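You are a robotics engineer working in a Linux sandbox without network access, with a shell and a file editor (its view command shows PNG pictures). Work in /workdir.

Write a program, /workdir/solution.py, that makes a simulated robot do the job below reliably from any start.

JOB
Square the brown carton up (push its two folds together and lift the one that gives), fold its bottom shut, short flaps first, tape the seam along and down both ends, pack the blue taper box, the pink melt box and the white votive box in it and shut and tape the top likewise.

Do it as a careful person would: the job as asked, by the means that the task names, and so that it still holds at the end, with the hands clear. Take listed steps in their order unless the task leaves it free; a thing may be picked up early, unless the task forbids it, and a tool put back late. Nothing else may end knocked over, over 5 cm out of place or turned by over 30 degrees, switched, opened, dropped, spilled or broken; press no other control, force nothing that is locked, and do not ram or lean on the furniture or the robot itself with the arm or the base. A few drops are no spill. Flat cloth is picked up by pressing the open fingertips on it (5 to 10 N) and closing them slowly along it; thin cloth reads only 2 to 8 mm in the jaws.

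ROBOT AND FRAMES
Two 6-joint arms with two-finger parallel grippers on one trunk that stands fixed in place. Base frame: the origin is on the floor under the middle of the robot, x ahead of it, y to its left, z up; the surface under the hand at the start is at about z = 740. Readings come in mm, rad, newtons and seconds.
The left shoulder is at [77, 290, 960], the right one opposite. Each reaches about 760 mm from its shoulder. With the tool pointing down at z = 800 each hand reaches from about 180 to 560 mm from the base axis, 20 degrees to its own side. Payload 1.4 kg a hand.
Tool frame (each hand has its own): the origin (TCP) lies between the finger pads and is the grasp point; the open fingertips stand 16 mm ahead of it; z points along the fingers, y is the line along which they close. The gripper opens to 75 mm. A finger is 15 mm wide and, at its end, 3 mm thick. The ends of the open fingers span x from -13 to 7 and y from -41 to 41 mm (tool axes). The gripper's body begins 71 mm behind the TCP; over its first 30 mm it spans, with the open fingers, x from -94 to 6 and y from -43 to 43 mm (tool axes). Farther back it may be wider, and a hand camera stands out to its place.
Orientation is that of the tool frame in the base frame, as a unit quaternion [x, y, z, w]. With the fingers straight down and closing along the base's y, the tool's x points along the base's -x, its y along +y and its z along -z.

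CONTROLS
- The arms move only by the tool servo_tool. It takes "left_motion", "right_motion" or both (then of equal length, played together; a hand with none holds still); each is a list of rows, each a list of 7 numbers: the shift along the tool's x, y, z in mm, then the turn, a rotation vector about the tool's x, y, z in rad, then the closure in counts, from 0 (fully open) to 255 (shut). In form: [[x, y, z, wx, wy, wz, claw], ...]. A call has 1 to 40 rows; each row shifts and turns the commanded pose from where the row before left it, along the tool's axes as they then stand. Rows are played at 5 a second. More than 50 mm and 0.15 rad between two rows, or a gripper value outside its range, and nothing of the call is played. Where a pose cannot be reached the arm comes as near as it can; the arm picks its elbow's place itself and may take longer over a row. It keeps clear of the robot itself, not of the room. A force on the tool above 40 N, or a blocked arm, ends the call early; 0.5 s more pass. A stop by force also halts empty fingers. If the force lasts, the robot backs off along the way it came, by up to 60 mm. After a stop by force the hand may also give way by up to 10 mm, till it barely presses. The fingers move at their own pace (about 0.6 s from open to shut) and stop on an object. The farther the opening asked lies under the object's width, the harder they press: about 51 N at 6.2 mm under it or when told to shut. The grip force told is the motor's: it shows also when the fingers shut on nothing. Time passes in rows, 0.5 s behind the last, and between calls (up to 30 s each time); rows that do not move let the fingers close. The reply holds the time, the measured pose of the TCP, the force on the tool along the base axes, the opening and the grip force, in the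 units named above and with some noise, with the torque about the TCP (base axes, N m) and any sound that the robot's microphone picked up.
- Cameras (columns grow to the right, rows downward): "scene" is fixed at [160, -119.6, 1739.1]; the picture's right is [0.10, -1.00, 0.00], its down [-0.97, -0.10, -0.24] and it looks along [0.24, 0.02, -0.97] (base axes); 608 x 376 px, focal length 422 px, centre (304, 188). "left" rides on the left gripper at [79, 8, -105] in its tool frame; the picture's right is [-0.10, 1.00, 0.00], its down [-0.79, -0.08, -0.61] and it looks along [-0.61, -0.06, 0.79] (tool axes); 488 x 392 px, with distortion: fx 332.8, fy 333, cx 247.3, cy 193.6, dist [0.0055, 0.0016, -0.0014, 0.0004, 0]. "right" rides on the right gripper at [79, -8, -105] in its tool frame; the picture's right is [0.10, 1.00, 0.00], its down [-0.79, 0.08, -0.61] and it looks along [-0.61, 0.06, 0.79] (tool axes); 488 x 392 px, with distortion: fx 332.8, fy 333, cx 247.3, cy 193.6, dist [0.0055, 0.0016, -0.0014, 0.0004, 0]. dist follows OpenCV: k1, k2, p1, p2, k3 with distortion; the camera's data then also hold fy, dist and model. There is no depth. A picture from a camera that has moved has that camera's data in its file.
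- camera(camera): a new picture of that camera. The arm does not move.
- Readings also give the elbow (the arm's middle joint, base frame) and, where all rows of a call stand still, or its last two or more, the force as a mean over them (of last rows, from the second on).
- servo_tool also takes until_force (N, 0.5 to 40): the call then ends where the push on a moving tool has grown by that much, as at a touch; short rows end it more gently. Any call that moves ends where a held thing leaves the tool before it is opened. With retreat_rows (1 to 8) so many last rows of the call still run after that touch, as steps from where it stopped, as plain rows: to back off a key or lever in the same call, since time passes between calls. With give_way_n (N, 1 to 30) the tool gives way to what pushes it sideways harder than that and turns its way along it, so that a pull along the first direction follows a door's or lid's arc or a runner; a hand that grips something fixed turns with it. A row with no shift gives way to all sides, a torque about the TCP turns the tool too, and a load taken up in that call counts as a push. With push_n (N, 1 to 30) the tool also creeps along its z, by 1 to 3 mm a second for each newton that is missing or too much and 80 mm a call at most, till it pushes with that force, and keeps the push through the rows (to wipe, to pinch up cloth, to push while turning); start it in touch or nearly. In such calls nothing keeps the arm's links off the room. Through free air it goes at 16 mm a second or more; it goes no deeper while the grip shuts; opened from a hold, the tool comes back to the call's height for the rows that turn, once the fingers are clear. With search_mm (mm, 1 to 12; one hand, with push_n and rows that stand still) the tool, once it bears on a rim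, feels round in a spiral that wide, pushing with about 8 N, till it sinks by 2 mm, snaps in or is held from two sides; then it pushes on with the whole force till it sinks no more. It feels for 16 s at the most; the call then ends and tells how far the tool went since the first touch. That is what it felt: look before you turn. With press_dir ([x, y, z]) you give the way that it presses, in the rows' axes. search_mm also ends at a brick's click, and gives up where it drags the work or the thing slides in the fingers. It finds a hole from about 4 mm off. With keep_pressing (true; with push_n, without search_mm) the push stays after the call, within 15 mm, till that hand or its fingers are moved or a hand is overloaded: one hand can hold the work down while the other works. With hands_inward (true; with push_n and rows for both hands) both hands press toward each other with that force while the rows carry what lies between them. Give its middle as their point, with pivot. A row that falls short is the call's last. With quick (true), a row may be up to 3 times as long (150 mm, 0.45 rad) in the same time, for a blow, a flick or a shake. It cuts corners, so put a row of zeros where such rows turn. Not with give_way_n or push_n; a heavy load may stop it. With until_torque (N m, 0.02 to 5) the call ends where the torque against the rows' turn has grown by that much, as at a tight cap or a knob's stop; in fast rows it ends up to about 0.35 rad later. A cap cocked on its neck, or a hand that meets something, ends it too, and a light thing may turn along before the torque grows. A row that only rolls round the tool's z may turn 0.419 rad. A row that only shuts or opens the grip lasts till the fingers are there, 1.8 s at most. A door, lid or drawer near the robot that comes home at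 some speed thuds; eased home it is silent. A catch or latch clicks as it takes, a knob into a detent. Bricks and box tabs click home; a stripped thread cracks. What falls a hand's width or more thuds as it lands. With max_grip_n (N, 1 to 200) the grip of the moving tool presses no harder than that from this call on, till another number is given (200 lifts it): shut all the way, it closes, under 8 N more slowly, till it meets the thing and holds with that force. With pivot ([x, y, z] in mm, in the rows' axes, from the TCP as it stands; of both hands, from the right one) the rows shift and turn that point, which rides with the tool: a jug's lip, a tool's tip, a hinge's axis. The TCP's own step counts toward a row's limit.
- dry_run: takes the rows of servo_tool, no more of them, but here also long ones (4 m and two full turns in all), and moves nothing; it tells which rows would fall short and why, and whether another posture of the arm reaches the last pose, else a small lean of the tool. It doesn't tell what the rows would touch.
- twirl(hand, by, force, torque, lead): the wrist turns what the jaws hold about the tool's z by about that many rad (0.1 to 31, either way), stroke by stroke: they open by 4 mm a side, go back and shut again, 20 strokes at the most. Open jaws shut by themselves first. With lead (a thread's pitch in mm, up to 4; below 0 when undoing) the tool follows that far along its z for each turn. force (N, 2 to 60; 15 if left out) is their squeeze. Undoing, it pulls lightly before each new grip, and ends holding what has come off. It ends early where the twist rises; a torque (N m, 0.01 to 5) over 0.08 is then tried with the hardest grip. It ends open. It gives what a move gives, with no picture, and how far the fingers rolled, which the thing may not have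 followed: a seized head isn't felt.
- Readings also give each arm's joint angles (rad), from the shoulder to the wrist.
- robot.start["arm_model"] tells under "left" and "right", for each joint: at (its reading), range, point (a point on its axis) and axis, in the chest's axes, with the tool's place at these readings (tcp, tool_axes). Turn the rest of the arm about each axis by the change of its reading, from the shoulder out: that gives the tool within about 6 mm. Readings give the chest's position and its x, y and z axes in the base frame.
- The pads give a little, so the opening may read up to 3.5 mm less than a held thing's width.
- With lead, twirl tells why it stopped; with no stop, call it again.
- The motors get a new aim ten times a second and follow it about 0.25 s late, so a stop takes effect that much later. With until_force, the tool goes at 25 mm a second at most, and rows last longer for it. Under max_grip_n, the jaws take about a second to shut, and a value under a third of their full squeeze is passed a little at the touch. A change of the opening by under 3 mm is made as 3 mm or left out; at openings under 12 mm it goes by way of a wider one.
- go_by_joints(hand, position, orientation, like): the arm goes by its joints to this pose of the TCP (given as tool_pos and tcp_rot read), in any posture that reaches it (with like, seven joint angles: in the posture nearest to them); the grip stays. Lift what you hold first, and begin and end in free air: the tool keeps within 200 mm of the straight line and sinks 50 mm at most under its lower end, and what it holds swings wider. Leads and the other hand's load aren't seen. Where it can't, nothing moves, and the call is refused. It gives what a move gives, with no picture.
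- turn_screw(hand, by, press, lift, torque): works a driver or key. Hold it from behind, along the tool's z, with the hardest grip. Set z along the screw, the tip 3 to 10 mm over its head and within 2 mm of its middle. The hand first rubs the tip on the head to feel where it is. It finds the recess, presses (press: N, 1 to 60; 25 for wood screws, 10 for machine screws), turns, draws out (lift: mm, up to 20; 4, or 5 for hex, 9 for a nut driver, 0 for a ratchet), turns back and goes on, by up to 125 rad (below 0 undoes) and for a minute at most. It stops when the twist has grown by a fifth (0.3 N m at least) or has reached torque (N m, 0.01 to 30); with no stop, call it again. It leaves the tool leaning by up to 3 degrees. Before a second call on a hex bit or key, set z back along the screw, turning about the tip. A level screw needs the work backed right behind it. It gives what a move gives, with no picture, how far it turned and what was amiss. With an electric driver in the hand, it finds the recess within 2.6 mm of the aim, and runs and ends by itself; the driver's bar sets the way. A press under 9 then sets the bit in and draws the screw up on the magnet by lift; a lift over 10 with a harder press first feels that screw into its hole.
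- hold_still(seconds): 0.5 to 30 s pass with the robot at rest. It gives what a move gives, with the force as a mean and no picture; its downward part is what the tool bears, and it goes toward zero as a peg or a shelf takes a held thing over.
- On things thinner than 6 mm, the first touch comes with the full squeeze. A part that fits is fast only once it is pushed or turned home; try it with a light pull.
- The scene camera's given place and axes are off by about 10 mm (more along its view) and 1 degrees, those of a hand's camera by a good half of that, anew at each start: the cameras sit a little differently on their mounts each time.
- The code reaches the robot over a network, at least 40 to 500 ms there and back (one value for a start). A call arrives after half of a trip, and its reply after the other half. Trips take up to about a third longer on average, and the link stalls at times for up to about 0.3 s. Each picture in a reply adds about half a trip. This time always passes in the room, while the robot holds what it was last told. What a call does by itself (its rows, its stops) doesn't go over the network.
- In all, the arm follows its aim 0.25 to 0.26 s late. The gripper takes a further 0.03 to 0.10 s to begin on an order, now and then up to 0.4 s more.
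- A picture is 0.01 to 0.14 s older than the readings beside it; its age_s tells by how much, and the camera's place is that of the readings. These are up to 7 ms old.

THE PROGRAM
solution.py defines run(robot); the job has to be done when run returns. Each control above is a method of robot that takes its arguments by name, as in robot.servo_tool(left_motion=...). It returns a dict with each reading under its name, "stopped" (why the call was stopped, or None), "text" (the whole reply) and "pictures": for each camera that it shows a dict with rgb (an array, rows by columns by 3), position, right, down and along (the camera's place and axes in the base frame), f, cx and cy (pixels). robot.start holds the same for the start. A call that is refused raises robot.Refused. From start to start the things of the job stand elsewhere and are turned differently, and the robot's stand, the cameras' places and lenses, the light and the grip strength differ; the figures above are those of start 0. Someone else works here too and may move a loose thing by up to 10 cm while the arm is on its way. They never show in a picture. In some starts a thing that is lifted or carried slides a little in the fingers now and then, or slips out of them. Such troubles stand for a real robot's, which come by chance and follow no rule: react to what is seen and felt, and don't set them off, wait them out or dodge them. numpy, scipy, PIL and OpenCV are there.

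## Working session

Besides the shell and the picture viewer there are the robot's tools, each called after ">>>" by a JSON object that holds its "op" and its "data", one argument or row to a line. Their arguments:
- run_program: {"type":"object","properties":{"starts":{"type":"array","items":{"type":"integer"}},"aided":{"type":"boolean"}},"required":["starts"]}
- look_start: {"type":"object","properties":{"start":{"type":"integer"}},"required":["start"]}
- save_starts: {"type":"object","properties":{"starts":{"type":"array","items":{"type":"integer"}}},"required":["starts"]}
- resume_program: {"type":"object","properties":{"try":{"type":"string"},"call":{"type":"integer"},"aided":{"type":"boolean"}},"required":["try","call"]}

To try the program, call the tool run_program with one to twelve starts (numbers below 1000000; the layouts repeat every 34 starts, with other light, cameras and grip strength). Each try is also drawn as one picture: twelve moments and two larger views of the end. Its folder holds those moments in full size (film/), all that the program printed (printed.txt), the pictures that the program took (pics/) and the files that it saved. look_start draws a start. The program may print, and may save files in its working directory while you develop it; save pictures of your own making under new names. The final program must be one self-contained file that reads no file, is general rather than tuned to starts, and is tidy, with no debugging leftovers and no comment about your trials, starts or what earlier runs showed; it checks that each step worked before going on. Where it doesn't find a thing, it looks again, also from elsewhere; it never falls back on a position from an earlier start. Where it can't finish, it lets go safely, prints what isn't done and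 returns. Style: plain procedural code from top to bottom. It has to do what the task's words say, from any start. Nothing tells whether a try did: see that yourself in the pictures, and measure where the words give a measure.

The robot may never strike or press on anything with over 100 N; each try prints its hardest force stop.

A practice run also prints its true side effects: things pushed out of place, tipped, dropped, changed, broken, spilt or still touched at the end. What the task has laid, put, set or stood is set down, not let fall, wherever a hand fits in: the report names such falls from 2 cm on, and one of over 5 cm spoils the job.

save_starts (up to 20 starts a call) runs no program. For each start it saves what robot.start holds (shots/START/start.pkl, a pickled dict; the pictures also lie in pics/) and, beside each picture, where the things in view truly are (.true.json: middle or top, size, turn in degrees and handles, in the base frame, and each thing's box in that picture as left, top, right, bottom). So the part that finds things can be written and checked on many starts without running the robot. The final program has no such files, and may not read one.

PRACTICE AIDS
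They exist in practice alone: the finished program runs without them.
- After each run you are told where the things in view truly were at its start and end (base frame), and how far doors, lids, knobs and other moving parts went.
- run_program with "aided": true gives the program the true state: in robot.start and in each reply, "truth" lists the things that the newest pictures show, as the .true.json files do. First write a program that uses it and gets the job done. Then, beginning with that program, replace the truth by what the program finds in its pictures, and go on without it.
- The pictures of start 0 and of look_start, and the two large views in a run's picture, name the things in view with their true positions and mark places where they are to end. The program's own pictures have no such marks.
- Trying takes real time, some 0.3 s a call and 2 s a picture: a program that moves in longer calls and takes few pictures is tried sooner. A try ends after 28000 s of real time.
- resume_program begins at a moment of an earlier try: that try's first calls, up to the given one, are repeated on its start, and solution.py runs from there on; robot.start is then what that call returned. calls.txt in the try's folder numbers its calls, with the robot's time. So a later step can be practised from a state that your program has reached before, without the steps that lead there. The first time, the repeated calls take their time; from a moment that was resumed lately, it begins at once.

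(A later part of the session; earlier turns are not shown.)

```bash
cd /workdir && cat src/d_job.py
```

```text
# ---------------------------------------------------------------- looking

FLAPS = 'near end', 'far end', 'near side', 'far side'


def seek_flat():
    return seek('carton', find_flat, 'right', ((420, -150), (500, -300), (500, 0)))


def seek_lying():
    flat = ROOM['flat']
    ROOM['flat'] = flat = seek('carton', partial(find_lying, flat=flat), 'right', [flat['middle']])
    ROOM['blocks'] = [(flat['middle'] + Y * 75, Y, (140, 130), TABLE + 160)] if flat['open'] > 50 else []
    return flat


def expect(**changes):
    """Notes how the standing carton ought to be by now, and keeps the arms' ways clear of it."""
    ROOM['carton'] = carton = dict(ROOM.get('carton', {}), **changes)
    ROOM['blocks'] = [(carton['middle'], heading(carton['yaw']), (118, 88), height_of(carton) + 2)]
    return carton


def expect_bent(name, angle):
    expect(bends=[angle if flap == name else bend for flap, bend in zip(FLAPS, ROOM['carton']['bends'])])


def seek_standing():
    carton = ROOM['carton']
    return expect(**seek('carton', partial(find_standing, carton=carton), 'right', [carton['middle']]))


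def seek_box(name):
    spots = (ROOM.get(name, dict(middle=(400, 150)))['middle'], (380, 380), (600, 100), (400, -100))
    return seek(name + ' box', partial(find_box, name=name), 'left', spots)


def seek_gun():
    spots = (ROOM.get('gun', dict(middle=(450, -450)))['middle'], (450, -200), (400, -650))
    ROOM['gun'] = seek('tape gun', find_gun, 'right', spots)
    return ROOM['gun']


def station(x, y, inset=112):
    """A place for the standing carton, far enough from the table's edge."""
    return vec(max(x, ROOM['front'] + inset), y, TABLE)


def bring(middle, yaw, near=45, aligned=12):
    """Looks at the open carton, and moves it if it does not stand about as wanted."""
    for _ in range(4):
        carton = seek_standing()
        if norm(carton['middle'] - middle) < near and abs(wrap(carton['yaw'] - yaw)) < aligned:
            return carton
        carry(carton, middle, yaw)
        expect(middle=middle, yaw=yaw)
    raise Trouble('the carton could not be moved')


# ---------------------------------------------------------------- the steps of the job

def get_bearings():
    flat = seek_flat()
    park()
    cameras = [shoot('scene')]
    for hand in HANDS:
        for q in viewpoints(hand, flat['middle'], 6):
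            travel(hand, (*forward(hand, q)[:2], claw(0)))
            cameras.append(shoot(hand))
        park(hand)
    check(norm(seek_flat()['middle'] - flat['middle']) < 5, 'the carton was moved meanwhile')
    calibrate(cameras, (*flat['middle'][:2], flat['yaw'], flat['open']))


def survey():
    ROOM['flat'] = flat = seek_flat()
    solids = lying_shape(*flat['middle'][:2], flat['yaw'], flat['open'])
    for name in SIZES:
        ROOM[name] = seek_box(name)
        solids += box_shape(name, *ROOM[name]['middle'][:2], ROOM[name]['yaw'])
    right = seek_gun()['middle'][1] + 55
    park()
    ROOM['front'], ROOM['left'] = measure_table(shoot('scene'), solids)
    ROOM['spot'] = vec(max(468, ROOM['front'] + 165), max(-135, right + 290), TABLE)
    end, ROOM['row'] = ROOM['spot'][1] + 285 + sum(size[0] + 25 for size in SIZES.values()), []
    for name in sorted(SIZES, key=lambda name: norm(ROOM[name]['middle'] - shoulder('left'))):
        middle = vec(ROOM['front'] + 66, end - SIZES[name][0] / 2, TABLE)
        end -= SIZES[name][0] + 25
        ROOM['row'].append(dict(name=name, middle=middle, yaw=90 if middle[1] < shoulder('left')[1] else 270))


def put_aside(number):
    """Lays a box in the row along the table's front edge, out of the carton's way."""
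    box = ROOM['row'][number]
    lay_box(box, take_box(box['name']))


def lay_out():
    """Drags the carton, while it lies about flat, to where both hands can work on it."""
    for _ in range(5):
        flat = seek_lying()
        off, turn = flat['middle'] - ROOM['spot'], wrap(-93 - flat['yaw'])
        if flat['open'] > 30 or (abs(off[0]) < 14 and abs(off[1]) < 25 and abs(turn) < 7):
            return flat
        yaw = flat['yaw'] + np.clip(turn, -60, 60)
        drag_flat(flat, ROOM['spot'], yaw)
        ROOM['flat'] = dict(flat, middle=ROOM['spot'], yaw=yaw)
    raise Trouble('the carton did not follow the fingers')


def open_carton():
    flat = lay_out()
    if flat['open'] < 72:
        square_up(flat)
        check(seek_lying()['open'] > 72, 'the carton did not stay open')


def stand_carton():
    stand_up(seek_lying(), station(420, -85), 125)
    expect(middle=station(420, -85), yaw=125, shear=0, give=10, rim=TABLE + DEPTH + FLAP, bends=[0, 0, 0, 0])
    seek_standing()


def fold_short(name):
    fold_flap('right', bring(station(420, -85), 125), name)
    expect_bent(name, 60)


def crease_short(name):
    crease_flap(bring(station(420, -85), 125, 60, 16), name)
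    expect_bent(name, 85)
    expect(give=3)


def fold_long(name):
    """The carton slides across as a long flap is folded, the empty one most, and is set off its place by as much."""
    empty = ROOM['carton']['rim'] > TABLE + DEPTH + FLAP / 2
    offset, near, aligned = (-28 * empty, 22, 6) if name == 'far side' else (20, 32, 10)
    fold_flap('left', bring(station(435, -100) + heading(233) * offset, 143, near, aligned), name)
    expect_bent(name, 40)


def shift_gun(goal):
    for _ in range(4):
        gun = seek_gun()
        if norm(gun['middle'] - goal['middle']) < 22 and abs(wrap(gun['yaw'] - goal['yaw'])) < 10:
            return
        grasps = [grasp for grasp in (TO_SHIFT, TO_TAPE)
                  if all(posture('right', *on_gun(at, grasp)[:2]) is not None for at in (gun, goal))]
        check(grasps, 'the tape gun is out of reach')
        travel('right', on_gun(gun, grasps[0], 150, gap=60))
        gun = find_gun(shoot('right'), gun['middle'], 110) or gun
        take_gun(gun, grasps[0], 22)
        ROOM.setdefault('gun home', gun)
        play(dict(right=[on_gun(goal, grasps[0], up=22)]))
        lay_gun(goal, grasps[0])
    raise Trouble('the tape gun could not be shifted')


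def ready_gun():
    """Turns the tape gun so that the right hand can take it the way it needs it."""
    shift_gun(dict(middle=vec(max(425, ROOM['front'] + 90), -415, TABLE), yaw=68))


def return_gun():
    shift_gun(ROOM['gun home'])


def put_gun_down():
    travel('right', on_gun(*HAND['right']['taken'], up=70))
    lay_gun(*HAND['right']['taken'])


def tape():
    ready_gun()
    carton = seek_standing()
    take_gun(ROOM['gun'], TO_TAPE, 40)
    hold_shut(carton)
    held = find_standing(shoot('scene'), dict(carton, bends=[90] * 4, give=1))
    check(held and norm(held['middle'] - carton['middle']) < 16, 'the long flaps did not close')
    expect(bends=[90] * 4, give=1)
    whole = tape_seam(carton)
    park('left')
    put_gun_down()
    check(seek_standing()['tape'] > 0.85 and whole, 'the tape did not run in one piece')


def turn_upright():
    middle = station(425, min(-40, ROOM['left'] - 250))
    yaw = bearing((shoulder('left') + shoulder('right')) / 2 - middle) % 360
    if seek_standing()['tape'] > 0.5:
        expect(rim=TABLE + DEPTH + FLAP, bends=[90] * 4)
        align(seek_standing(), middle, yaw)
        expect(middle=middle, yaw=yaw)
        carton = seek_standing()
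        check(abs(carton['yaw'] - yaw) < 9 and abs(carton['middle'][1] - middle[1]) < 25, 'the carton could not be turned')
        expect(rim=TABLE + DEPTH + 2, bends=[0] * 4)
        turn_over(carton)
        check(seek_standing()['tape'] < 0.5, 'the carton did not roll over')


def pack(name):
    """The blue box lies lengthwise on the bottom, the others across it and away from the near end."""
    carton = bring(station(415, -20, 85), 230, 25, 8)
    along = -sides(carton)[0]
    yaw, floor = bearing(along), carton['middle'] + Z * 2 * BOARD
    if norm(ROOM[name]['middle'] - carton['middle']) < 60:
        return
    if name == 'blue':
        lower_box(dict(name=name, middle=floor + Z * 10, yaw=yaw), take_box(name, 15, 15, 11), carton['rim'], 0 * along)
    else:
        ahead, slide = dict(pink=(-44, -4), white=(0, -25))[name]
        box = dict(name=name, middle=floor + along * ahead + Z * SIZES['blue'][2], yaw=yaw + 90)
        lower_box(box, take_box(name, 30, 4, 15), carton['rim'], along * slide)


def turn_to_close():
    if ROOM['carton']['yaw'] > 180:
        expect(yaw=ROOM['carton']['yaw'] - 180)
    bring(station(420, -85), 125)


def make_room():
    shove_contents(bring(station(420, -85), 125, 60, 16))


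def back_off():
    """Gets both hands clear after something went wrong, and lays down what they carry."""
    for hand in HANDS:
        if HAND[hand]['load'] is not None and opening(hand) < 15:
            thing = HAND[hand]['taken'][0]
            ROOM[thing['name']] = dict(thing, middle=level(place(hand, HAND[hand]['load'][1])))
            HAND[hand].update(load=None, held=[])
    for hand in reversed(HANDS):
        if HAND[hand]['load'] is None:
            grip(hand, min(opening(hand) + 18 * (opening(hand) > 1), 75))
        behind = 60 - forward(hand, joints(hand))[2][4][0]
        with suppress(Trouble):
            if behind > 0 and abs(place(hand)[1]) < 200:
                move({hand: [(pose(hand)[0] + X * behind + Z * 60, pose(hand)[1])]})
            if place(hand)[2] < TABLE + 260:
                lift_off(hand, 110)
    if HAND['left']['load'] is not None:
        lay_box(*HAND['left']['taken'])
    if HAND['right']['load'] is not None:
        park('left')
        put_gun_down()
    park()


def job():
    """The steps of the job, each with its name and with how often it may be tried."""
    def closing(part, between):
        return [('fold the near short %s flap' % part, 3, partial(fold_short, 'near end')),
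                ('crease that flap', 5, partial(crease_short, 'near end')),
                *between,
                ('fold the far short %s flap' % part, 3, partial(fold_short, 'far end')),
                ('crease that flap', 5, partial(crease_short, 'far end')),
                ('fold the far long %s flap' % part, 3, partial(fold_long, 'far side')),
                ('fold the near long %s flap' % part, 3, partial(fold_long, 'near side')),
                ('tape the %s' % part, 4, tape)]

    return [('calibrate the arms and cameras', 3, get_bearings),
            ('find the things', 2, survey),
            *[('put a box aside', 3, partial(put_aside, number)) for number in range(len(SIZES))],
            ('square the carton up', 10, open_carton),
            ('stand the carton up', 3, stand_carton),
            *closing('bottom', []),
            ('turn the carton over', 4, turn_upright),
            *[('pack the %s box' % name, 4, partial(pack, name)) for name in SIZES],
            ('turn the carton round', 3, turn_to_close),
            *closing('top', [('make room for the far flap', 3, make_room)]),
            ('put the tape gun back', 3, return_gun),
            ('get the hands clear', 2, park)]


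def attempt(step, tries):
    """Does a step, backing off and beginning anew when it goes wrong. Gives the last trouble, if it never worked."""
    for _ in range(tries):
        try:
            step()
            return None
        except (Trouble, LINK['robot'].Refused) as trouble:
            last = trouble
        for _ in range(2):
            with suppress(Trouble, LINK['robot'].Refused):
                back_off()
                break
    return last


def run(robot):
    LINK.update(robot=robot, now=robot.start, heard='')
    load_arms(robot.start)
    to_do = job()
    for index, (name, tries, step) in enumerate(to_do):
        trouble = attempt(step, tries)
        if trouble:
            if 'gun home' in ROOM:
                attempt(return_gun, 2)
            print('Could not %s: %s.' % (name, trouble))
            print('Not done: %s.' % '; '.join(name for name, _, _ in to_do[index:]))
            return
    print('The carton is packed and taped shut.')
```

```bash
cd /workdir && cat src/dev.py src/dev2.py body.py off.py; ls runs | tail -20
```

```text
# ======== dev harness
import pickle, glob, os, json, time, sys, traceback
np.set_printoptions(precision=1, suppress=True, linewidth=170)
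DEV = dict(n=0, states={}, truth={}, seen={}, loud=0)
MOCK = os.environ.get('MOCK')
def say(*a, **k): print(*a, **k, file=DEV.setdefault('file', None) or DEV.update(file=open('diag.txt', 'w', 1)) or DEV['file'])
def ints(v): return '(' + ','.join('%d' % round(a) for a in v) + ')'
def where(skip=('play', 'move', 'press_on', 'travel', 'plan', 'where', 'call', 'servo', 'check', 'nearest', 'g', 'at', 'roll', 'fly')):
    f = [f for f in traceback.extract_stack() if f.name not in skip][-1]; return '%s:%d' % (f.name, f.lineno)
def notes(r):
    return ' | '.join(l for l in r['text'].split('\n') if l and not l.startswith(('stops so far', 'left_', 'right_', 'time_s', 'chest', 'left joints', 'right joints', 'truth')))
def _truth(r):
    if isinstance(r.get('truth'), list):
        DEV['seen'] = {t['name']: t for t in r['truth']}; DEV['truth'].update(DEV['seen'])
def keep():
    DEV['states'][DEV['n']] = pickle.dumps((HAND, ROOM, {k: v for k, v in LINK['now'].items() if k not in ('pictures', 'arm_model')}, DEV['truth']))
def dump():
    keep(); pickle.dump(dict(states=DEV['states'], arm=ARM, log=DEV.get('log'), where=DEV.get('where')), open('states.pkl', 'wb')); pickle.dump(DEV.get('shots', []), open('shots.pkl', 'wb')); json.dump(DEV.get('marks', []), open('marks.json', 'w'))
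_call = call
def call(control, **kw):
    r = _call(control, **kw); DEV['n'] += 1; _truth(r); DEV.setdefault('where', {})[DEV['n']] = where()
    if control != 'camera' and notes(r): say('   #%d' % DEV['n'], where(), notes(r)[:200])
    return r
_play = play
def play(ways, *a, **kw):
    try: _play(ways, *a, **kw)
    finally: keep()
    if kw.get('free'): DEV.setdefault('log', []).append((DEV['n'], where(), {h: (place(h) - ways[h][-1][0] - ways[h][-1][1] @ TIP, HAND[h]['load'] is None) for h in ways}))
    if DEV['loud']:
        out = '#%d' % DEV['n']
        for h in ways:
            q, Q = pose(h); p, R = ways[h][-1][:2]
            out += ' %s %s e%s r%s F%s w%.0f' % (h[0].upper(), ints(p + R @ TIP), ints(q + Q @ TIP - p - R @ TIP), ints(np.degrees(rotvec(Q @ R.T))), ints(LINK['now'][h + '_ft_force']), opening(h))
        say(out, end=''); state()
def state(tag=''):
    out = ' ' + (tag and '#%d %ds %s' % (DEV['n'], LINK['now']['time_s'], tag))
    for k, t in sorted(DEV['seen'].items()):
        if k == 'brown carton': out += ' root%s y%d t%d' % (ints(t['centre']), t['yaw'], t['tilt'])
        elif k.startswith('brown carton') and 'now' in t and abs(t['now']) > 2.5 and 'back wall' not in k: out += ' %s=%d' % (''.join(w[0] for w in k.split()[2:]), t['now'])
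        elif 'gun' in k and DEV.get('gun') or ' box' in k and DEV.get('boxes'): out += ' %s%s y%d t%d' % (k[0].upper(), ints(t['centre']), t['yaw'], t['tilt'])
    say(out); keep()
def sig(r): return [round(r['time_s'], 1)] + [round(v) for v in [*r['left_tool_pos'], *r['right_tool_pos']]]
def mark(index, name):
    call('hold_still', seconds=0.5); DEV.setdefault('marks', []).append((index, DEV['n'], sig(LINK['now']))); state('== %d %s [%s]' % (index, name, time.strftime('%H:%M')))
def resume(robot):
    if robot.start.get('time_s', 0) > 0:
        me = np.array(sig(robot.start)); best = None
        for f in sorted(glob.glob('/workdir/runs/*/marks.json'))[-400:]:
            for index, n, s in json.load(open(f)):
                d = np.abs(me - s) @ ([5] + [1] * 6)
                if best is None or d < best[0]: best = d, f.split('/')[-2], index, n
        print('resumed', best); begin(robot, best[1], best[3]); return best[2]
    begin(robot); return 0
def stages(robot, first=None, last=99, skip=(), after=None, most=99):
    at = resume(robot); at = at if first is None else first; done = True; troubles = []
    for index, (name, tries, step) in enumerate(job()):
        if index < at or index in skip: continue
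        if index > last: break
        if index > at or not index: mark(index, name)
        def logged():
            try: step()
            except (Trouble, robot.Refused) as e:
                tb = [f for f in traceback.extract_tb(e.__traceback__) if f.name not in ('logged', 'play', 'move', 'press_on', 'servo', 'check', 'plan', 'advance', 'g')]
                say('!! #%d %s: %s' % (DEV['n'], name, str(e)[:70]), ' '.join('%s:%d' % (f.name, f.lineno) for f in tb[-3:])); state(); troubles.append(index); raise
        trouble = attempt(logged, min(tries, most)); dump()
        if trouble:
            mark(index, 'GAVE UP'); print('GAVE UP at', index, name, trouble, troubles); return
        if after: after(index)
    else: index += 1
    mark(index, 'end'); print('got to', index, 'troubles in', troubles)
def begin(robot, run=None, n=0):
    LINK.update(robot=robot, now=robot.start, heard=''); DEV['n'] = n
    if run:
        old = pickle.load(open(glob.glob('/workdir/runs/%s*' % run)[0] + '/states.pkl', 'rb'))
        ARM.update(old['arm']); DEV['states'] = {k: v for k, v in old['states'].items() if k <= n}
        if n not in DEV['states']: print('WARNING: state of call', max(DEV['states']))
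        hand, room, now, DEV['truth'] = pickle.loads(DEV['states'][max(DEV['states'])]); HAND.update(hand); ROOM.update(room)
        if 'left_tool_pos' not in robot.start: LINK['now'] = now
    else: load_arms(robot.start)
    _truth(robot.start)
def run(robot):
    try: body(robot)
    except Exception: print(" <- ".join("%s:%d" % (f.name, f.lineno) for f in traceback.extract_tb(sys.exc_info()[2])[::-1]), repr(sys.exc_info()[1]))
    dump()
def snap(*names):
    for n in names: call('camera', camera=n)
    keep()
def ang(n): return DEV['truth'].get('brown carton ' + n, {}).get('now')
def true_shear(): return ang('left wall') if 'brown carton left wall' in DEV['seen'] else ang('right wall') if 'brown carton right wall' in DEV['seen'] else 180 - (ang('back wall') or 178)
def true_carton():
    t = DEV['truth']['brown carton']; e = heading(t['yaw']); phi = true_shear(); r = vec(*t['centre'])
    up = r[2] < 830
    d = about(Z, -phi if up else phi) @ e; k = np.cross(Z, e) * (-1 if up else 1)
    c = r + d * 75 + k * 1.75
    yaw = 135 + wrap(t['yaw'] - 135, 180)
    return dict(middle=level(c), yaw=yaw, shear=wrap(bearing(d) - yaw - 90, 180), rim=r[2] + 50.5)
def true_gun():
    t = DEV['truth']['green tape gun']
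    return dict(middle=level(vec(*t['centre']) + about(Z, t['yaw']) @ vec(32, 10, 0)), yaw=t['yaw'])
def true_flat():
    t = DEV['truth']['brown carton']
    return dict(middle=level(vec(*t['centre']) + heading(t['yaw']) * 75), yaw=t['yaw'], open=true_shear())
def true_box(name):
    t = [v for k, v in DEV['truth'].items() if k.startswith(name) and k.endswith('box')][0]
    c = level(t['centre']); az = bearing(c - shoulder('left'))
    return dict(name=name, middle=c, yaw=az + 180 + wrap(t['yaw'] - az, 180))
def whole(h,q,gap=None):
    P,r=balls(h,q,gap); pts=forward(h,q)[2]
    return np.vstack([P,[pts[1]+(pts[2]-pts[1])*t for t in (0,0.33,0.66,1)]]),np.r_[r,[50]*4]
def apart(A,B): return (np.linalg.norm(A[0][:,None]-B[0][None],axis=2)-A[1][:,None]-B[1][None]).min()
def margin(h,q):
    rng=ARM[h]['range']; return np.degrees(np.minimum(q-rng[:,0]-[0,0,0.35,0,0,0],rng[:,1]-q)).min()
def shelf(h,q):
    P,r=balls(h,q); out=np.column_stack([P[:,0]-160,P[:,2]-870])
    return (np.linalg.norm(np.maximum(out,0),axis=1)+np.minimum(out.max(axis=1),0)-r).min()
def peek(hand, target, normal):
    """camera of hand looks at a wall's point from as straight as it can"""
    cam = vec(79, 8 if hand == 'left' else -8, -105); look = unit(vec(-0.45, 0, 0.89))
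    for el, az in sorted(product((25, 40, 55, 68), (0, 30, -30, 55, -55)), key=lambda p: -cos(p[0]) * cos(p[1])):
        frm = about(Z, az) @ normal * cos(el) + Z * sin(el); best = None
        for roll, dist in product(range(0, 360, 45), (240,)):
            z = -frm; C = frame(z, np.cross(z, Z) + 1e-3 * X) @ about(Z, roll); R = C @ frame(look, X).T
            p = target + frm * dist - R @ cam; q, miss = inverse(hand, p, R, facing(hand, p), 25)
            if miss < 1 and margin(hand, q) > 4 and clearance(hand, q, 75) > 25 and (best is None or margin(hand, q) > best[0]): best = margin(hand, q), p, R
        if best:
            travel(hand, (*best[1:], 0)); shoot(hand); return say('    peek #%d' % DEV['n'], el, az)
    say('no peek')
def contents():
    c = true_carton(); a, b = sides(c)
    say('    contents', [(k[0], ints(((vec(*t['centre']) - c['middle']) @ a, (vec(*t['centre']) - c['middle']) @ b, t['foot_top_z'][0], t['foot_top_z'][1], wrap(t['yaw'] - c['yaw'], 180), t['tilt']))) for k, t in DEV['seen'].items() if k.endswith(' box')], ints(c['middle'][:2]), '%d' % c['yaw'])
_shoot = shoot
def shoot(name):
    c = _shoot(name); keep()
    DEV.setdefault('shots', []).append(dict({k: v for k, v in c.items() if k not in ('image', 'tint', 'shown')}, n=DEV['n'], png=cv2.imencode('.png', np.dstack([np.uint8(c['image']), c['shown']]))[1], truth=dict(DEV['truth']), seen=list(DEV['seen']), room=pickle.dumps(ROOM), by=[f.name for f in traceback.extract_stack()][-4:-1]))
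    return c
_locate = locate
def locate(*a, **k):
    at, fit = _locate(*a, **k); DEV.setdefault('fits', []).append((at, fit)); return at, fit
def watched(find, tell):
    def g(camera, *a, **k):
        DEV['fits'] = []; found = find(camera, *a, **k); at, fit = max(DEV['fits'], key=lambda f: f[1][2])
        try: text = tell(found, at, *a, **k)
        except Exception as e: text = 'at' + ints(at)
        say('#%d' % DEV['n'], camera['name'][0], find.__name__[5:], 'NOT FOUND' * (not found), text, 'fit' + ints(100 * vec(*fit[:2])))
        return found
    return g
def off(b, t, period=180): return [*(b['middle'] - t['middle'])[:2], wrap(b['yaw'] - t['yaw'], period)]
def tell_box(b, at, name, *a, **k):
    t = true_box(name); return '%s %s err%s' % (name, ints([*t['middle'][:2], t['yaw']]), ints(off(b, t)))
def tell_flat(b, at, *a, **k):
    t = true_flat(); return '%s err%s' % (ints([*t['middle'][:2], t['yaw'], t['open']]), ints([*off(b, t, 360), b['open'] - t['open']]))
def tell_gun(b, at, *a, **k):
    t = true_gun(); return '%s err%s' % (ints([*t['middle'][:2], t['yaw']]), ints(off(b, t, 360)))
def tell_standing(b, at, *a, **k):
    t = true_carton(); up = b['rim'] < 900
    return ('tape%d ' % (b['tape'] * 100) if b['tape'] > 0.1 else '') + '%s err%s true%s' % (ints([*t['middle'][:2], t['yaw'], t['shear'], t['rim']]), ints([*off(b, t), b['shear'] - t['shear']]), ints([ang('%s %s flap' % (k, 'top' if up else 'bottom')) or 0 for k in ('left', 'right', 'front', 'back')]))
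find_box, find_flat, find_lying, find_gun, find_standing = watched(find_box, tell_box), watched(find_flat, tell_flat), watched(find_lying, tell_flat), watched(find_gun, tell_gun), watched(find_standing, tell_standing)

if MOCK:
    say = print
    def leads(hand, q, push): return np.zeros(6), np.full(6, 1e-4)
    _plan=plan
    def plan(ways,*a):
        st=_plan(ways,*a); n=len(next(iter(st.values()))); worst=[1e3,1e3,1e3]
        for i in range(1,n):
            q={h:(st[h][i]['q'] if h in st else HAND[h]['q']) for h in HANDS}
            worst=np.minimum(worst,[apart(whole('left',q['left']),whole('right',q['right'])),min(shelf(h,q[h]) for h in st),min(margin(h,q[h]) for h in st)])
        miss=max(norm(forward(h,s['q'])[0]-s['goal'][0]) for h in st for s in st[h])
        if worst[0]<25 or worst[1]<10 or worst[2]<3 or miss>2: print('CHECK #%d'%DEV['n'],'apart %d shelf %d margin %d'%tuple(worst),'miss %d'%miss,where())
        return st
    _nearest = nearest
    def nearest(hand, point, R, *a, **k):
        got = _nearest(hand, point, R, *a, **k); d = math.degrees(norm(rotvec(got @ R.T))); w = where(('nearest', 'where', 'at', 'hold', 'touch', '<listcomp>', '<dictcomp>', 'nip', 'on_box')).split(':')[0]
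        if w in os.environ.get('DEVS', '').split(): print('MOCK', w, ints(point), ints(np.degrees(rotvec(R.T @ got))))
        DEV.setdefault('dev', {})[w] = max(DEV.get('dev', {}).get(w, 0), round(d)); return got
    def shoot(name): return None
    def get_bearings(): park()
    def find_flat(camera): return dict(true_flat(), open=2) if 'brown carton' in DEV['truth'] else dict(middle=vec(400 + DX, -200 + DY, TABLE), yaw=-100, open=2)
    def find_lying(camera, flat): return dict(flat)
    def find_box(camera, name, *a): return dict(ROOM.get(name) or true_box(name))
    DX, DY = float(os.environ['DX']), float(os.environ['DY'])
    def find_gun(camera, *a): return dict(ROOM.get('gun') or dict(name='gun', middle=vec(443 + DX, -480 + DY, TABLE), yaw=6))
    def find_standing(camera, carton): return dict(carton, tape=float(carton['bends'][0] == 90))
    def measure_table(*a):
        return 200 + DX, 259 + DY
    _check = check
    def check(good, complaint): _check(good or 'reach' not in complaint, complaint)
    _grip = grip
    def grip(hand, gap, force=200):
        _grip(hand, gap, force); return 48 if hand == 'left' else 21.5
    def opening(hand): return 30
    _hook = hook_box
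    def hook_box(box):
        _hook(box); ROOM[box['name']] = dict(box, middle=box['middle'] + unit(level(shoulder('left')) - box['middle']) * 90)
    _square = square_up
    def square_up(flat): _square(flat); ROOM['flat'] = dict(flat, open=80)
    _stages = stages
    def stages(*a, **k): _stages(*a, **k); print('MOCK deviations', DEV.get('dev'))
def after(index):
    name = job()[index][0]
    if name.startswith('pack') and not MOCK: contents()
    if name.startswith('tape'):
        with suppress(Trouble):
            c = ROOM['carton']; a, b = sides(c); top = top_of(c)
            peek('left', top + a * 108 - Z * 25, a); park('left')
            peek('right', top - a * 108 - Z * 25, -a); park('right')
def body(robot):
    DEV['gun'] = 0; DEV['boxes'] = 0
    stages(robot, after=after)
"""offline use of the sources"""
import pickle,glob,os

for f in sorted(glob.glob('/workdir/src/[a-d]_*.py'))+['/workdir/src/dev.py','/workdir/src/dev2.py']: exec(open(f).read())
class Rb:
    start=pickle.load(open('/workdir/shots/18/start.pkl','rb')); Refused=KeyError
    def go_by_joints(**k): return dict(text='')
begin(Rb)
def states(run): return pickle.load(open(glob.glob('/workdir/runs/%s*'%run)[0]+'/states.pkl','rb'))['states']
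def at_call(run,n):
    st=states(run); H,room,now,DEV['truth']=pickle.loads(st[max(k for k in st if k<=n)]); DEV['seen']=DEV['truth']
    HAND.update(H); ROOM.update(room); LINK['now']=now
say=print
def rundir(run): return glob.glob('/workdir/runs/%s'%run)[0] if glob.glob('/workdir/runs/%s'%run) else glob.glob('/workdir/runs/%s*'%run)[0]
def states(run): return pickle.load(open(rundir(run)+'/states.pkl','rb'))['states']
def shots(run): return pickle.load(open(rundir(run)+'/shots.pkl','rb'))
def revive(c):
    a=cv2.imdecode(c['png'],cv2.IMREAD_UNCHANGED); c=dict(c,image=a[...,:3].astype(np.float32),shown=a[...,3]); c['tint']=tints(c)
    DEV['truth']=c['truth']; DEV['seen']={k:c['truth'][k] for k in c['seen']}; ROOM.clear(); ROOM.update(pickle.loads(c['room'])); return c
def shot(run,n): return revive(min(shots(run),key=lambda c:abs(c['n']-n)))
def crop(c,centre,solids=(),half=260,size=400,ev=None):
    im=c['image'].copy() if ev is None else np.dstack([(ev+1)*127]*3).astype(np.float32)
    u=project(c,centre); r=half*c['lens'][0,0]/((centre-c['place'])@c['axes'][:,2]); k=size/(2*r)
    M=np.array([[k,0,size/2-k*u[0]],[0,k,size/2-k*u[1]]]); im=cv2.warpAffine(im,M,(size,size),flags=cv2.INTER_CUBIC)
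    c2=dict(c,image=im,lens=np.vstack([M,[0,0,1]])@c['lens'])
    for s,col in zip(solids,((255,0,0),(0,255,0),(0,0,255))):
        m=outline(c2,s); im[(m-cv2.erode(m,np.ones((3,3))))>0]=col
    return im
def save(ims,n=4,name='view/m.png'):
    ims=ims+[ims[0]*0]*(-len(ims)%n)
    cv2.imwrite(name,np.vstack([np.hstack(ims[i:i+n]) for i in range(0,len(ims),n)])[:,:,::-1].clip(0,255).astype(np.uint8))
def label(im,t): cv2.putText(im,str(t),(4,16),0,0.55,(255,255,0),2); return im
091_start23
091_start26
091_start30
091_start4
091_start5
091_start9
092_start5
093_start5
094_start71
094_start72
094_start77
094_start78
094_start79
094_start80
094_start81
094_start83
094_start86
094_start87
094_start88
094_start93
```

```bash
cd /workdir && cat src/b_vision.py src/b_vision2.py src/b_vision3.py
```

```text
# ---------------------------------------------------------------- pictures

def shoot(name):
    """A new picture with its camera's data."""
    view = call('camera', camera=name)['pictures'][name]
    image = np.asarray(view['rgb'], np.float32)
    lens = np.array([[view['f'], 0, view['cx']], [0, view.get('fy', view['f']), view['cy']], [0, 0, 1]])
    if any(view.get('dist', ())):
        image = cv2.undistort(image, lens, vec(*view['dist']))
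    given = vec(*view['position']), np.column_stack([view['right'], view['down'], view['along']])
    camera = dict(name=name, image=image, lens=lens, given=given, reading=reading(name) if name in HANDS else None)
    camera = placed(camera, ARM[name]['errors'] if name in HANDS else ROOM.get('scene errors', EXACT))
    camera['tint'] = tints(camera)
    return dict(camera, shown=1 - arms_in(camera))


def placed(camera, errors):
    """The camera where it truly is, with these errors of its mount and of its arm."""
    spot, axes = camera['given']
    shift, turn = errors[-6:-3], matrix(np.radians(errors[-3:]))
    if camera['name'] not in HANDS:
        return dict(camera, place=spot + shift, axes=turn @ axes)
    q, p, R = camera['reading']
    true_p, true_R = corrected(camera['name'], q, p, R, errors)
    return dict(camera, place=true_p + true_R @ (R.T @ (spot - p) + shift), axes=true_R @ turn @ R.T @ axes)


def project(camera, points):
    rays = (np.asarray(points, float) - camera['place']) @ camera['axes'] @ camera['lens'].T
    return rays[..., :2] / np.maximum(rays[..., 2:], 1)


def sample(camera, image, points):
    """The image's values at a grid of points in the room."""
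    return cv2.remap(np.float32(image), np.float32(project(camera, points)), None, cv2.INTER_LINEAR)


def overhead(camera, image, middle, half, step):
    """The camera turned to look straight down on a square about a point, with `step` mm to a pixel."""
    size, axes = int(2 * half / step) + 1, np.diag([1.0, -1.0, -1.0])
    ray = (middle - camera['place']) @ axes
    lens = np.array([[ray[2], 0, half - ray[0]], [0, ray[2], half - ray[1]], [0, 0, step]]) / step
    warp = lens @ axes @ camera['axes'] @ np.linalg.inv(camera['lens'])
    return dict(place=camera['place'], axes=axes, lens=lens, image=cv2.warpPerspective(image, warp, (size, size)))


def outline(camera, solids):
    """A mask of what some convex solids, each given by its corners, cover in the picture."""
    mask = np.zeros(camera['image'].shape[:2], np.uint8)
    for corners in solids:
        pixels = np.clip(project(camera, corners) * 16, -1e5, 1e5).round().astype(np.int32)
        cv2.fillConvexPoly(mask, cv2.convexHull(pixels), 1, shift=4)
    return mask


def widened(mask, pixels):
    return cv2.dilate(mask, cv2.getStructuringElement(cv2.MORPH_ELLIPSE, (2 * pixels + 1,) * 2))


def tones(rgb):
    """Logarithms of brightness, of red over green and of blue over green."""
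    red, green, blue = np.moveaxis(np.log(rgb + 4), -1, 0)
    return np.stack([np.log(rgb.mean(axis=-1) + 4), red - green, blue - green], axis=-1)


def tints(camera):
    """The picture's tones, counted from the table's light grey."""
    values = tones(overhead(camera, camera['image'], vec(500, 0, TABLE), 560, 8)['image']).reshape(-1, 3)
    values = values[(values[:, 0] > 4.2) & (np.abs(values[:, 1:]) < 0.2).all(axis=1)]
    grey = np.median(values, axis=0) if len(values) else vec(5, 0, 0)
    for width in (0.08, 0.05, 0.04, 0.04):
        weights = np.exp(-(((values - grey) / (6 * width, width, width)) ** 2).sum(axis=1))
        grey = (weights @ values + 1e-6 * grey) / (weights.sum() + 1e-6)
    return (tones(camera['image']) - grey).astype(np.float32)


TINTS = dict(card=(-0.4, 0.22, -0.33), blue=(-0.55, -0.41, 0.46), pink=(0.05, 0.38, 0.11), green=(-0.65, -0.47, -0.33),
             orange=(-0.45, 0.41, -0.72), wood=(0.1, 0.14, -0.3), dark=(-1.3, 0, 0), table=(0, 0, 0))


def likeness(tint, wanted, others):
    """From 1, where the picture has one of the wanted tints, to -1, where it has one of the others."""
    def away(choices):
        return np.min([np.linalg.norm((tint - np.float32(c)) * np.float32([0.25, 1, 1]), axis=-1) for c in choices], axis=0)
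    return np.clip((away(others) - away(wanted)) / 0.15, -1, 1)


def arms_in(camera):
    """A mask of what the arms hide."""
    masks = {hand: np.zeros(camera['image'].shape[:2], np.uint8) for hand in HANDS}
    for hand in HANDS:
        middles, radii = balls(hand, joints(hand), opening(hand))
        for middle, radius in zip(middles, radii):
            depth = (middle - camera['place']) @ camera['axes'][:, 2]
            if depth > radius:
                pixel = np.clip(project(camera, middle), -1e4, 1e4).astype(int).tolist()
                cv2.circle(masks[hand], pixel, int(camera['lens'][0, 0] * (radius + 8) / depth), 1, -1)
    if camera['name'] in HANDS:
        tint = cv2.blur(camera['tint'], (3, 3))
        dark = (np.linalg.norm(tint[..., 1:], axis=-1) < 0.16) & (tint[..., 0] < -0.55)
        masks[camera['name']] &= widened(cv2.erode(np.uint8(dark), np.ones((5, 5))), 5)
    return masks['left'] | masks['right']


def whiteness(camera, point):
    """From 1, where the picture is brighter than the grey about it, to -1, for a box near a point; print does not count."""
    scale = camera['lens'][0, 0] / norm(point - camera['place'])
    bright, colour = camera['tint'][..., 0], cv2.blur(np.linalg.norm(camera['tint'][..., 1:], axis=-1), (3, 3))
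    bright = cv2.morphologyEx(cv2.GaussianBlur(bright, (3, 3), 0), cv2.MORPH_CLOSE, np.ones((int(4 * scale) * 2 + 3,) * 2))
    around, window = -0.5, (int(170 * scale),) * 2
    for _ in range(4):
        grey = np.float32((colour < 0.12) & (bright > around - 0.22))
        around = cv2.blur(bright * grey, window) / (cv2.blur(grey, window) + 1e-3)
    return np.clip(np.minimum((bright - around - 0.04) / 0.07, (0.19 - colour) / 0.05), -1, 1) * camera['shown']


def signs(camera, *colours):
    """From 1, where the picture shows one of these colours, over 0, where it is hidden, to -1."""
    others = [tint for name, tint in TINTS.items() if name not in colours and (name != 'wood' or camera['name'] == 'scene')]
    return likeness(camera['tint'], [TINTS[name] for name in colours], others) * camera['shown']


def locate(camera, evidence, shape, guess, reach, yaws, loose=(), rim=0.0):
    """The pose (x, y, yaw and what else is loose) in which a shape covers the evidence best, and how well it does.

    It is sought within `reach` of the guess, in the given turns from it; `rim` weighs a clear margin round it.
    """
    def view(at, margin, step):
        corners = np.vstack(shape(*at))
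        middle = (corners.min(axis=0) + corners.max(axis=0)) / 2
        plain = overhead(camera, evidence[:1, :1], middle, 0, 1)
        return overhead(camera, evidence, middle, np.linalg.norm(project(plain, corners), axis=1).max() + margin, step)

    def pattern(top, at, step):
        inside = outline(top, shape(*at))
        return inside * np.float32(1 + rim) - rim * widened(inside, round(12 / step)) if rim else inside

    guess = vec(*guess)
    wide, narrow, best = view(guess, reach + 16, 4), view(guess, 16, 4), (-np.inf, guess)
    for yaw in yaws:
        at = guess + np.eye(len(guess))[2] * yaw
        scores = cv2.matchTemplate(wide['image'], np.float32(pattern(narrow, at, 4)), cv2.TM_CCORR)
        _, score, _, spot = cv2.minMaxLoc(scores)
        at[:2] += (spot + narrow['lens'][:2, 2] - wide['lens'][:2, 2]) * (4, -4)
        best = max(best, (score, at), key=lambda pair: pair[0])

    def fitness(at):
        strain = sum(((value - usual) / give) ** 2 for value, usual, give in zip(at[3:], guess[3:], loose))
        return cv2.mean(top['image'] * pattern(top, at, step))[0] * top['image'].size * step ** 2 - 100 * strain

    at = best[1]
    for step, strides in ((2, (8, 4, 2)), (0.8, (1, 0.5))):
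        top = view(at, 30, step)
        score = fitness(at)
        for stride in strides:
            for _ in range(12):
                before, first = score, at
                for change in [*np.diag(vec(1, 1, 0.6, *[1] * len(loose)) * stride), None]:
                    change = at - first if change is None else change
                    for trial in (at + change, at - change):
                        if (value := fitness(trial)) > score:
                            at, score = trial, value
                            break
                if score == before:
                    break
    inside = outline(top, shape(*at))
    border, margin = (widened(part, 15) - widened(part, 4) for part in (1 - inside, inside))
    return at, (cv2.mean(top['image'], border)[0], -cv2.mean(top['image'], margin)[0], score * (1000 / step / top['lens'][0, 0]) ** 2)


# ---------------------------------------------------------------- the shapes of things

LENGTH, WIDTH, DEPTH, FLAP, BOARD = 210.0, 150.0, 101.0, 75.0, 3.5
SIZES = {'blue': (165, 48, 26), 'pink': (105, 52, 34), 'white': (125, 44, 40)}
CUBE = np.array([(a, b, c) for a in (0, 1) for b in (0, 1) for c in (0, 1)], float)


def slab(corner, *edges):
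    return corner + CUBE @ np.array(edges)


def box_shape(name, x, y, yaw, low=0, base=TABLE):
    length, width, height = SIZES[name]
    along, across = heading(yaw) * length, heading(yaw + 90) * width
    return [slab(vec(x, y, base + low) - (along + across) / 2, along, across, Z * (height - low))]


def lying_shape(x, y, yaw, angle):
    """The carton on its side, opened by an angle; x and y are its middle when it is flat."""
    right, ahead = heading(yaw), heading(yaw + 90)
    fold, rise = vec(x, y, TABLE + BOARD) - right * (LENGTH + WIDTH) / 2, right * cos(angle) + Z * sin(angle)
    out, long, short = Z * cos(angle) - right * sin(angle), ahead * (DEPTH + 2 * FLAP), ahead * (DEPTH + 2 * FLAP - 2 * BOARD)
    return [slab(fold - long / 2, right * LENGTH, long, -Z * BOARD),
            slab(fold - long / 2 + rise * WIDTH, right * LENGTH, long, Z * BOARD),
            slab(fold - short / 2, rise * WIDTH, short, out * BOARD),
            slab(fold - short / 2 + right * LENGTH, rise * WIDTH, short, -out * BOARD)]


def standing_shape(rim, x, y, yaw, shear, *bends):
    """The carton's walls and upper flaps; these are bent in by their angles: near end, far end, near side, far side."""
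    along, across, solids = heading(yaw), heading(yaw + 90 + shear), []
    for bend, (out, side) in zip(bends, ((along * LENGTH, across * WIDTH), (-along * LENGTH, across * WIDTH),
                                         (across * WIDTH, along * LENGTH), (-across * WIDTH, along * LENGTH))):
        high = rim - TABLE - BOARD * (norm(side) < norm(out))
        normal, foot = unit(out - side * (side @ out) / (side @ side)), vec(x, y, TABLE) + (out - side) / 2
        solids += [slab(foot - unit(side) * 2, side + unit(side) * 4, Z * high, normal * BOARD),
                   slab(foot + Z * high + unit(side) * 3, side - unit(side) * 6, (Z * cos(bend) - normal * sin(bend)) * FLAP,
                        (normal * cos(bend) + Z * sin(bend)) * BOARD)]
    if rim < TABLE + DEPTH + FLAP / 2:
        solids.append(slab(vec(x, y, TABLE) - (along * LENGTH + across * WIDTH) / 2, along * LENGTH, across * WIDTH, Z))
    return solids


def height_of(carton):
    return carton['rim'] + BOARD + FLAP * cos(min(carton['bends']))


def gun_shape(x, y, yaw):
    """The tape gun's green hub and handle; x and y are the middle of the hub."""
    along, across = heading(yaw), heading(yaw + 90)
    hub = [vec(x, y, TABLE + 56) + heading(turn) * 37 for turn in range(0, 360, 15)]
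    return [np.array(hub), slab(vec(x, y, TABLE + 12) - along * 191 - across * 38, along * 130, across * 22, Z * 34)]


# ---------------------------------------------------------------- calibration

EYE, GAZE = vec(79, 0, -105), unit(vec(-0.49, 0, 0.88))   # a hand's camera, and a line just over its fingertips
APEX = vec(5, 0, 15)                                      # the end of the shut fingers as that camera sees it
ARM_SPREAD = vec(1.2, 0.8, 0.8, 3.5, 2.5, 1.3, 20, 20, 20, 3.5, 3.5, 3.5, 0.5, 0.5, 0.5)
SCENE_SPREAD = vec(7, 7, 12, 0.8, 0.8, 0.7)


def viewpoint(hand, target, distance, lean, turn):
    """A posture in which the hand's camera looks at a point, leaning by a vector and with its top toward a bearing."""
    R = frame(lean - Z, heading(turn)) @ frame(GAZE, X).T
    return best_posture(hand, target, R, EYE + GAZE * distance, (7, 7, 7), 8)


def viewpoints(hand, target, count):
    """Free postures, as unlike each other as may be, in which the hand's camera looks at a point."""
    out, found = bearing(target - shoulder(hand)), []
    for distance, side, turn in product((300, 420, 540), range(-120, 121, 30), (-110, -40, 40, 110)):
        if distance > 500 and len(found) > 3 * count:
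            break
        q = viewpoint(hand, target, distance, heading(out + side) * distance / 520, out + 180 + turn)
        p, R, points, _ = forward(hand, q)
        aimed = unit(target - p - R @ EYE) @ R @ GAZE > cos(10)
        if aimed and p[0] < 540 and p[2] > TABLE + 100 and points[3][0] > 150 and q[2] > 0.55 and q[1] > -0.5 and clearance(hand, q, 0) > 50:
            found.append(q)
    chosen = found[:1]
    while len(chosen) < min(count, len(found)):
        chosen.append(max(found, key=lambda q: min(norm((q - other) * (2, 1, 1, 1, 1.5, 0.6)) for other in chosen)))
    return sorted(chosen, key=lambda q: q[5])


def find_apex(cameras):
    """The pixel where the shut fingers end, from pictures of one hand's camera before changing backgrounds."""
    _, p, R = cameras[0]['reading']
    u, v = project(placed(cameras[0], EXACT), p + R @ APEX).astype(int)
    bright = np.percentile([camera['image'].mean(axis=2) for camera in cameras], 70, axis=0)
    window = cv2.GaussianBlur(bright, (3, 3), 0)[v - 40:v + 50, u - 50:u + 50]
    dark = window < (np.percentile(window[-15:], 8) + np.percentile(window[:15], 20)) / 2
    labels = cv2.connectedComponents(np.uint8(dark))[1]
    rows, columns = np.nonzero(labels == np.bincount(labels[-5:][dark[-5:]], minlength=1).argmax())
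    return vec(columns[rows < rows.min() + 8].mean() + u - 50, rows.min() + v - 40)


def find_edges(camera, evidence, solids, reach):
    """Points of the solids' outline, its normals there and the pixels where the evidence shows that edge cleanly."""
    covered, points, normals = outline(camera, solids), [], []
    for corners in solids:
        pixels = project(camera, corners)
        hull = cv2.convexHull(np.float32(pixels), returnPoints=False).ravel()
        for a, b in zip(hull, np.roll(hull, -1)):
            count = int(norm(corners[b] - corners[a]) / 12)
            for share in (np.arange(count) + 1) / (count + 1):
                points.append(corners[a] + (corners[b] - corners[a]) * share)
                normals.append(unit(pixels[b] - pixels[a])[::-1] * (1, -1))
    points, normals, offsets = np.array(points), np.array(normals), np.arange(-reach, reach + 0.1, 0.5)
    lines = np.float32(project(camera, points)[:, None] + normals[:, None] * offsets[:, None])
    profiles = cv2.remap(evidence, lines, None, cv2.INTER_LINEAR)
    outer = ~cv2.remap(covered, lines, None, cv2.INTER_NEAREST)[:, len(offsets) // 2 + 4].astype(bool)
    step = np.clip(np.cumsum(profiles, axis=1).argmax(axis=1), 6, len(offsets) - 8)
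    near = np.take_along_axis(profiles, step[:, None] + np.arange(-6, 8), axis=1)
    clean = outer & (near[:, :3].min(axis=1) > 0.4) & (near[:, -3:].max(axis=1) < -0.6)
    shift = offsets[step] + 0.25 + np.clip(near / 0.5, -1, 1).sum(axis=1) / 4
    return points[clean], normals[clean], (project(camera, points) + normals * shift[:, None])[clean]


def calibrate(cameras, flat):
    """Finds the errors of both arms and of all cameras from their pictures of the flat carton."""
    spread = np.r_[ARM_SPREAD, ARM_SPREAD, SCENE_SPREAD, 30, 30, 3]
    middle, solids = vec(*flat[:2], TABLE), lying_shape(*flat)
    own = {hand: [camera for camera in cameras if camera['name'] == hand] for hand in HANDS}
    apex = {hand: find_apex(own[hand]) for hand in HANDS}
    home = {hand: posture(hand, level(shoulder(hand)) + vec(390, 0, 36), frame(-Z, -X)) for hand in HANDS}

    def errors(x, name):
        return dict(left=x[:15], right=x[15:30], scene=x[30:36])[name]

    def from_carton(x, camera):
        """The camera, moved so that it sees the carton as the errors x have it."""
        camera, back = placed(camera, errors(x, camera['name'])), about(Z, -x[38])
        return dict(camera, place=middle + back @ (camera['place'] - middle - vec(*x[36:38], 0)), axes=back @ camera['axes'])

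    def gaps(x):
        return [((project(from_carton(x, camera), points) - pixels) * normals).sum(axis=1)
                for camera, (points, normals, pixels) in zip(cameras, edges)]

    def misfit(scaled, width):
        x, parts = scaled * spread, [scaled]
        parts += [np.arctan(gap / width) * width * 0.26 for gap in gaps(x)]
        for hand in HANDS:
            camera = placed(own[hand][0], errors(x, hand))
            p, R = corrected(hand, *camera['reading'], errors(x, hand))
            parts.append(np.arctan((project(camera, p + R @ APEX) - apex[hand]) / 12) * 18)
            parts.append((forward(hand, home[hand], errors(x, hand))[0] - forward(hand, home[hand], EXACT)[0]) / 4)
        return np.concatenate(parts)

    edges, x, evidences = [], 0 * spread, [signs(camera, 'card') for camera in cameras]
    for camera, evidence in zip(cameras, evidences):
        seen = locate(camera, evidence, lying_shape, flat, 60, (-6, 0, 6), (0.5,))[0]
        points, normals, pixels = find_edges(camera, evidence, lying_shape(*seen), 14)
        edges.append(((points - vec(*seen[:2], TABLE)) @ about(Z, seen[2] - flat[2]) + middle, normals, pixels))
    for width, reach in ((12, 22), (4, 12), (2, 8), (2, 8)):
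        x = least_squares(misfit, x / spread, args=(width,), max_nfev=8).x * spread
        edges = [find_edges(from_carton(x, camera), evidence, solids, reach) for camera, evidence in zip(cameras, evidences)]
    check(np.mean([np.sum(np.abs(gap) < 2.5) > 15 for gap in gaps(x)]) > 0.6, 'the pictures of the carton disagree')
    for hand in HANDS:
        ARM[hand]['errors'] = errors(x, hand)
        adopt(hand)
    ROOM['scene errors'] = errors(x, 'scene')


# ---------------------------------------------------------------- finding things

def best_of(fits):
    return max(fits, key=lambda found: found[1][2])


def find_flat(camera):
    """The flat carton. The slits between its upper flaps lie off its middle, which tells its two ways round apart."""
    def slits(turn):
        grid = heading(turn) * np.arange(-44, -15)[:, None, None] + heading(turn + 90) * np.r_[-115:-60:3, 60:115:3][:, None]
        bright = sample(camera, camera['tint'][..., 0], vec(x, y, TABLE + 9) + grid).mean(axis=1)
        return np.median(bright) - bright.min()

    evidence = signs(camera, 'card', 'orange')
    (x, y, yaw, _), fit = locate(camera, evidence, lying_shape, (480, -100, -90, 2), 300, range(-90, 90, 6), (2,), 0.5)
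    return dict(middle=vec(x, y, TABLE), yaw=wrap(max(yaw, yaw + 180, key=slits)), open=2) if min(fit) > 0.2 else None


def find_lying(camera, flat):
    """The carton on its side, near where it lay, however far it is open."""
    evidence = signs(camera, 'card', 'orange')
    (x, y, yaw, angle), fit = best_of(locate(camera, evidence, lying_shape, (*flat['middle'][:2], flat['yaw'], angle), 110,
                                             range(-24, 25, 6), (30,), 0.5) for angle in (4, 40, 65, 88))
    return dict(middle=vec(x, y, TABLE), yaw=yaw, open=abs(angle)) if min(fit) > 0.2 else None


def find_box(camera, name, near=(500, 100), reach=400):
    """A box on the table; its yaw points toward the left arm."""
    shape = partial(box_shape, name, low=39 * (name == 'white'))
    evidence = whiteness(camera, level(near)) if name == 'white' else signs(camera, name)
    (x, y, yaw), fit = locate(camera, evidence, shape, (*near[:2], 0), reach, range(0, 180, 10), (), 0.7)
    toward = bearing(shoulder('left') - vec(x, y, 0))
    sure = min(fit) > 0.25 and (name != 'white' or reach < 200 or fit[0] + fit[1] > 1.55)
    return dict(name=name, middle=vec(x, y, TABLE), yaw=toward + wrap(yaw - toward, 180)) if sure else None


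def find_gun(camera, near=(500, -300), reach=400):
    (x, y, yaw), fit = locate(camera, signs(camera, 'green'), gun_shape, (*near[:2], 0), reach, range(0, 360, 10), (), 0.5)
    return dict(name='gun', middle=vec(x, y, TABLE), yaw=wrap(yaw)) if min(fit) > 0.3 else None


def find_standing(camera, carton):
    """The standing carton, near where it is expected and with its flaps as expected, and the share of its top seam under tape."""
    guess = (*carton['middle'][:2], carton['yaw'], carton['shear'], *carton['bends'])
    loose = (carton['give'], *(2 if bend in (0, 90) else 8 for bend in carton['bends']))
    (x, y, yaw, shear, *_), fit = locate(camera, signs(camera, 'card', 'orange'), partial(standing_shape, carton['rim']),
                                         guess, 120, range(-30, 31, 6), loose, 0.5)
    seam = heading(yaw) * np.arange(-95, 96, 5)[:, None, None] + heading(yaw + 90) * np.arange(-12, 13, 3)[:, None]
    tape = sample(camera, signs(camera, 'orange'), vec(x, y, height_of(carton)) + seam).mean(axis=1) > 0
    return dict(carton, middle=vec(x, y, TABLE), yaw=yaw, shear=shear, tape=tape.mean()) if min(fit) > 0.3 else None


def seek(what, find, hand, spots):
    """Looks for a thing with the scene camera, and then with a hand's camera from above some spots."""
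    park()
    found = find(shoot('scene'))
    for spot in spots:
        if not found:
            out = bearing(level(spot) - shoulder(hand))
            travel(hand, forward(hand, viewpoint(hand, level(spot), 480, heading(out) * 0.35, out + 180))[:2])
            found = find(shoot(hand))
    check(found, 'the %s was not found' % what)
    return found


def measure_table(camera, solids):
    """The table's front edge, and where other things than these solids begin on the left."""
    tint = cv2.blur(camera['tint'], (3, 3))
    bare = (np.linalg.norm(tint[..., 1:], axis=-1) < 0.06) & (tint[..., 0] > -0.45) & (tint[..., 0] < 0.2)
    known = camera['shown'] * (1 - widened(outline(camera, solids), 5))
    ground = overhead(camera, np.float32((2 * bare - 1) * known), vec(500, 0, TABLE), 480, 4)['image']
    x, y = np.meshgrid(np.arange(20, 981, 4), np.arange(480, -481, -4))
    rise = np.minimum(ground[:, 3:], -ground[:, :-3]).clip(0).sum(axis=0)
    front = x[0, np.argmax(np.convolve(rise, (1, 2, 1), 'same') * (np.abs(x[0, :-3] - 310) < 150))] + 6
    taken = cv2.morphologyEx(np.uint8(ground < -0.5), cv2.MORPH_OPEN, np.ones((7, 7))) > 0
    return front, y[taken & (x > front + 60) & (x < front + 290) & (y > 0)].min(initial=480)
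```

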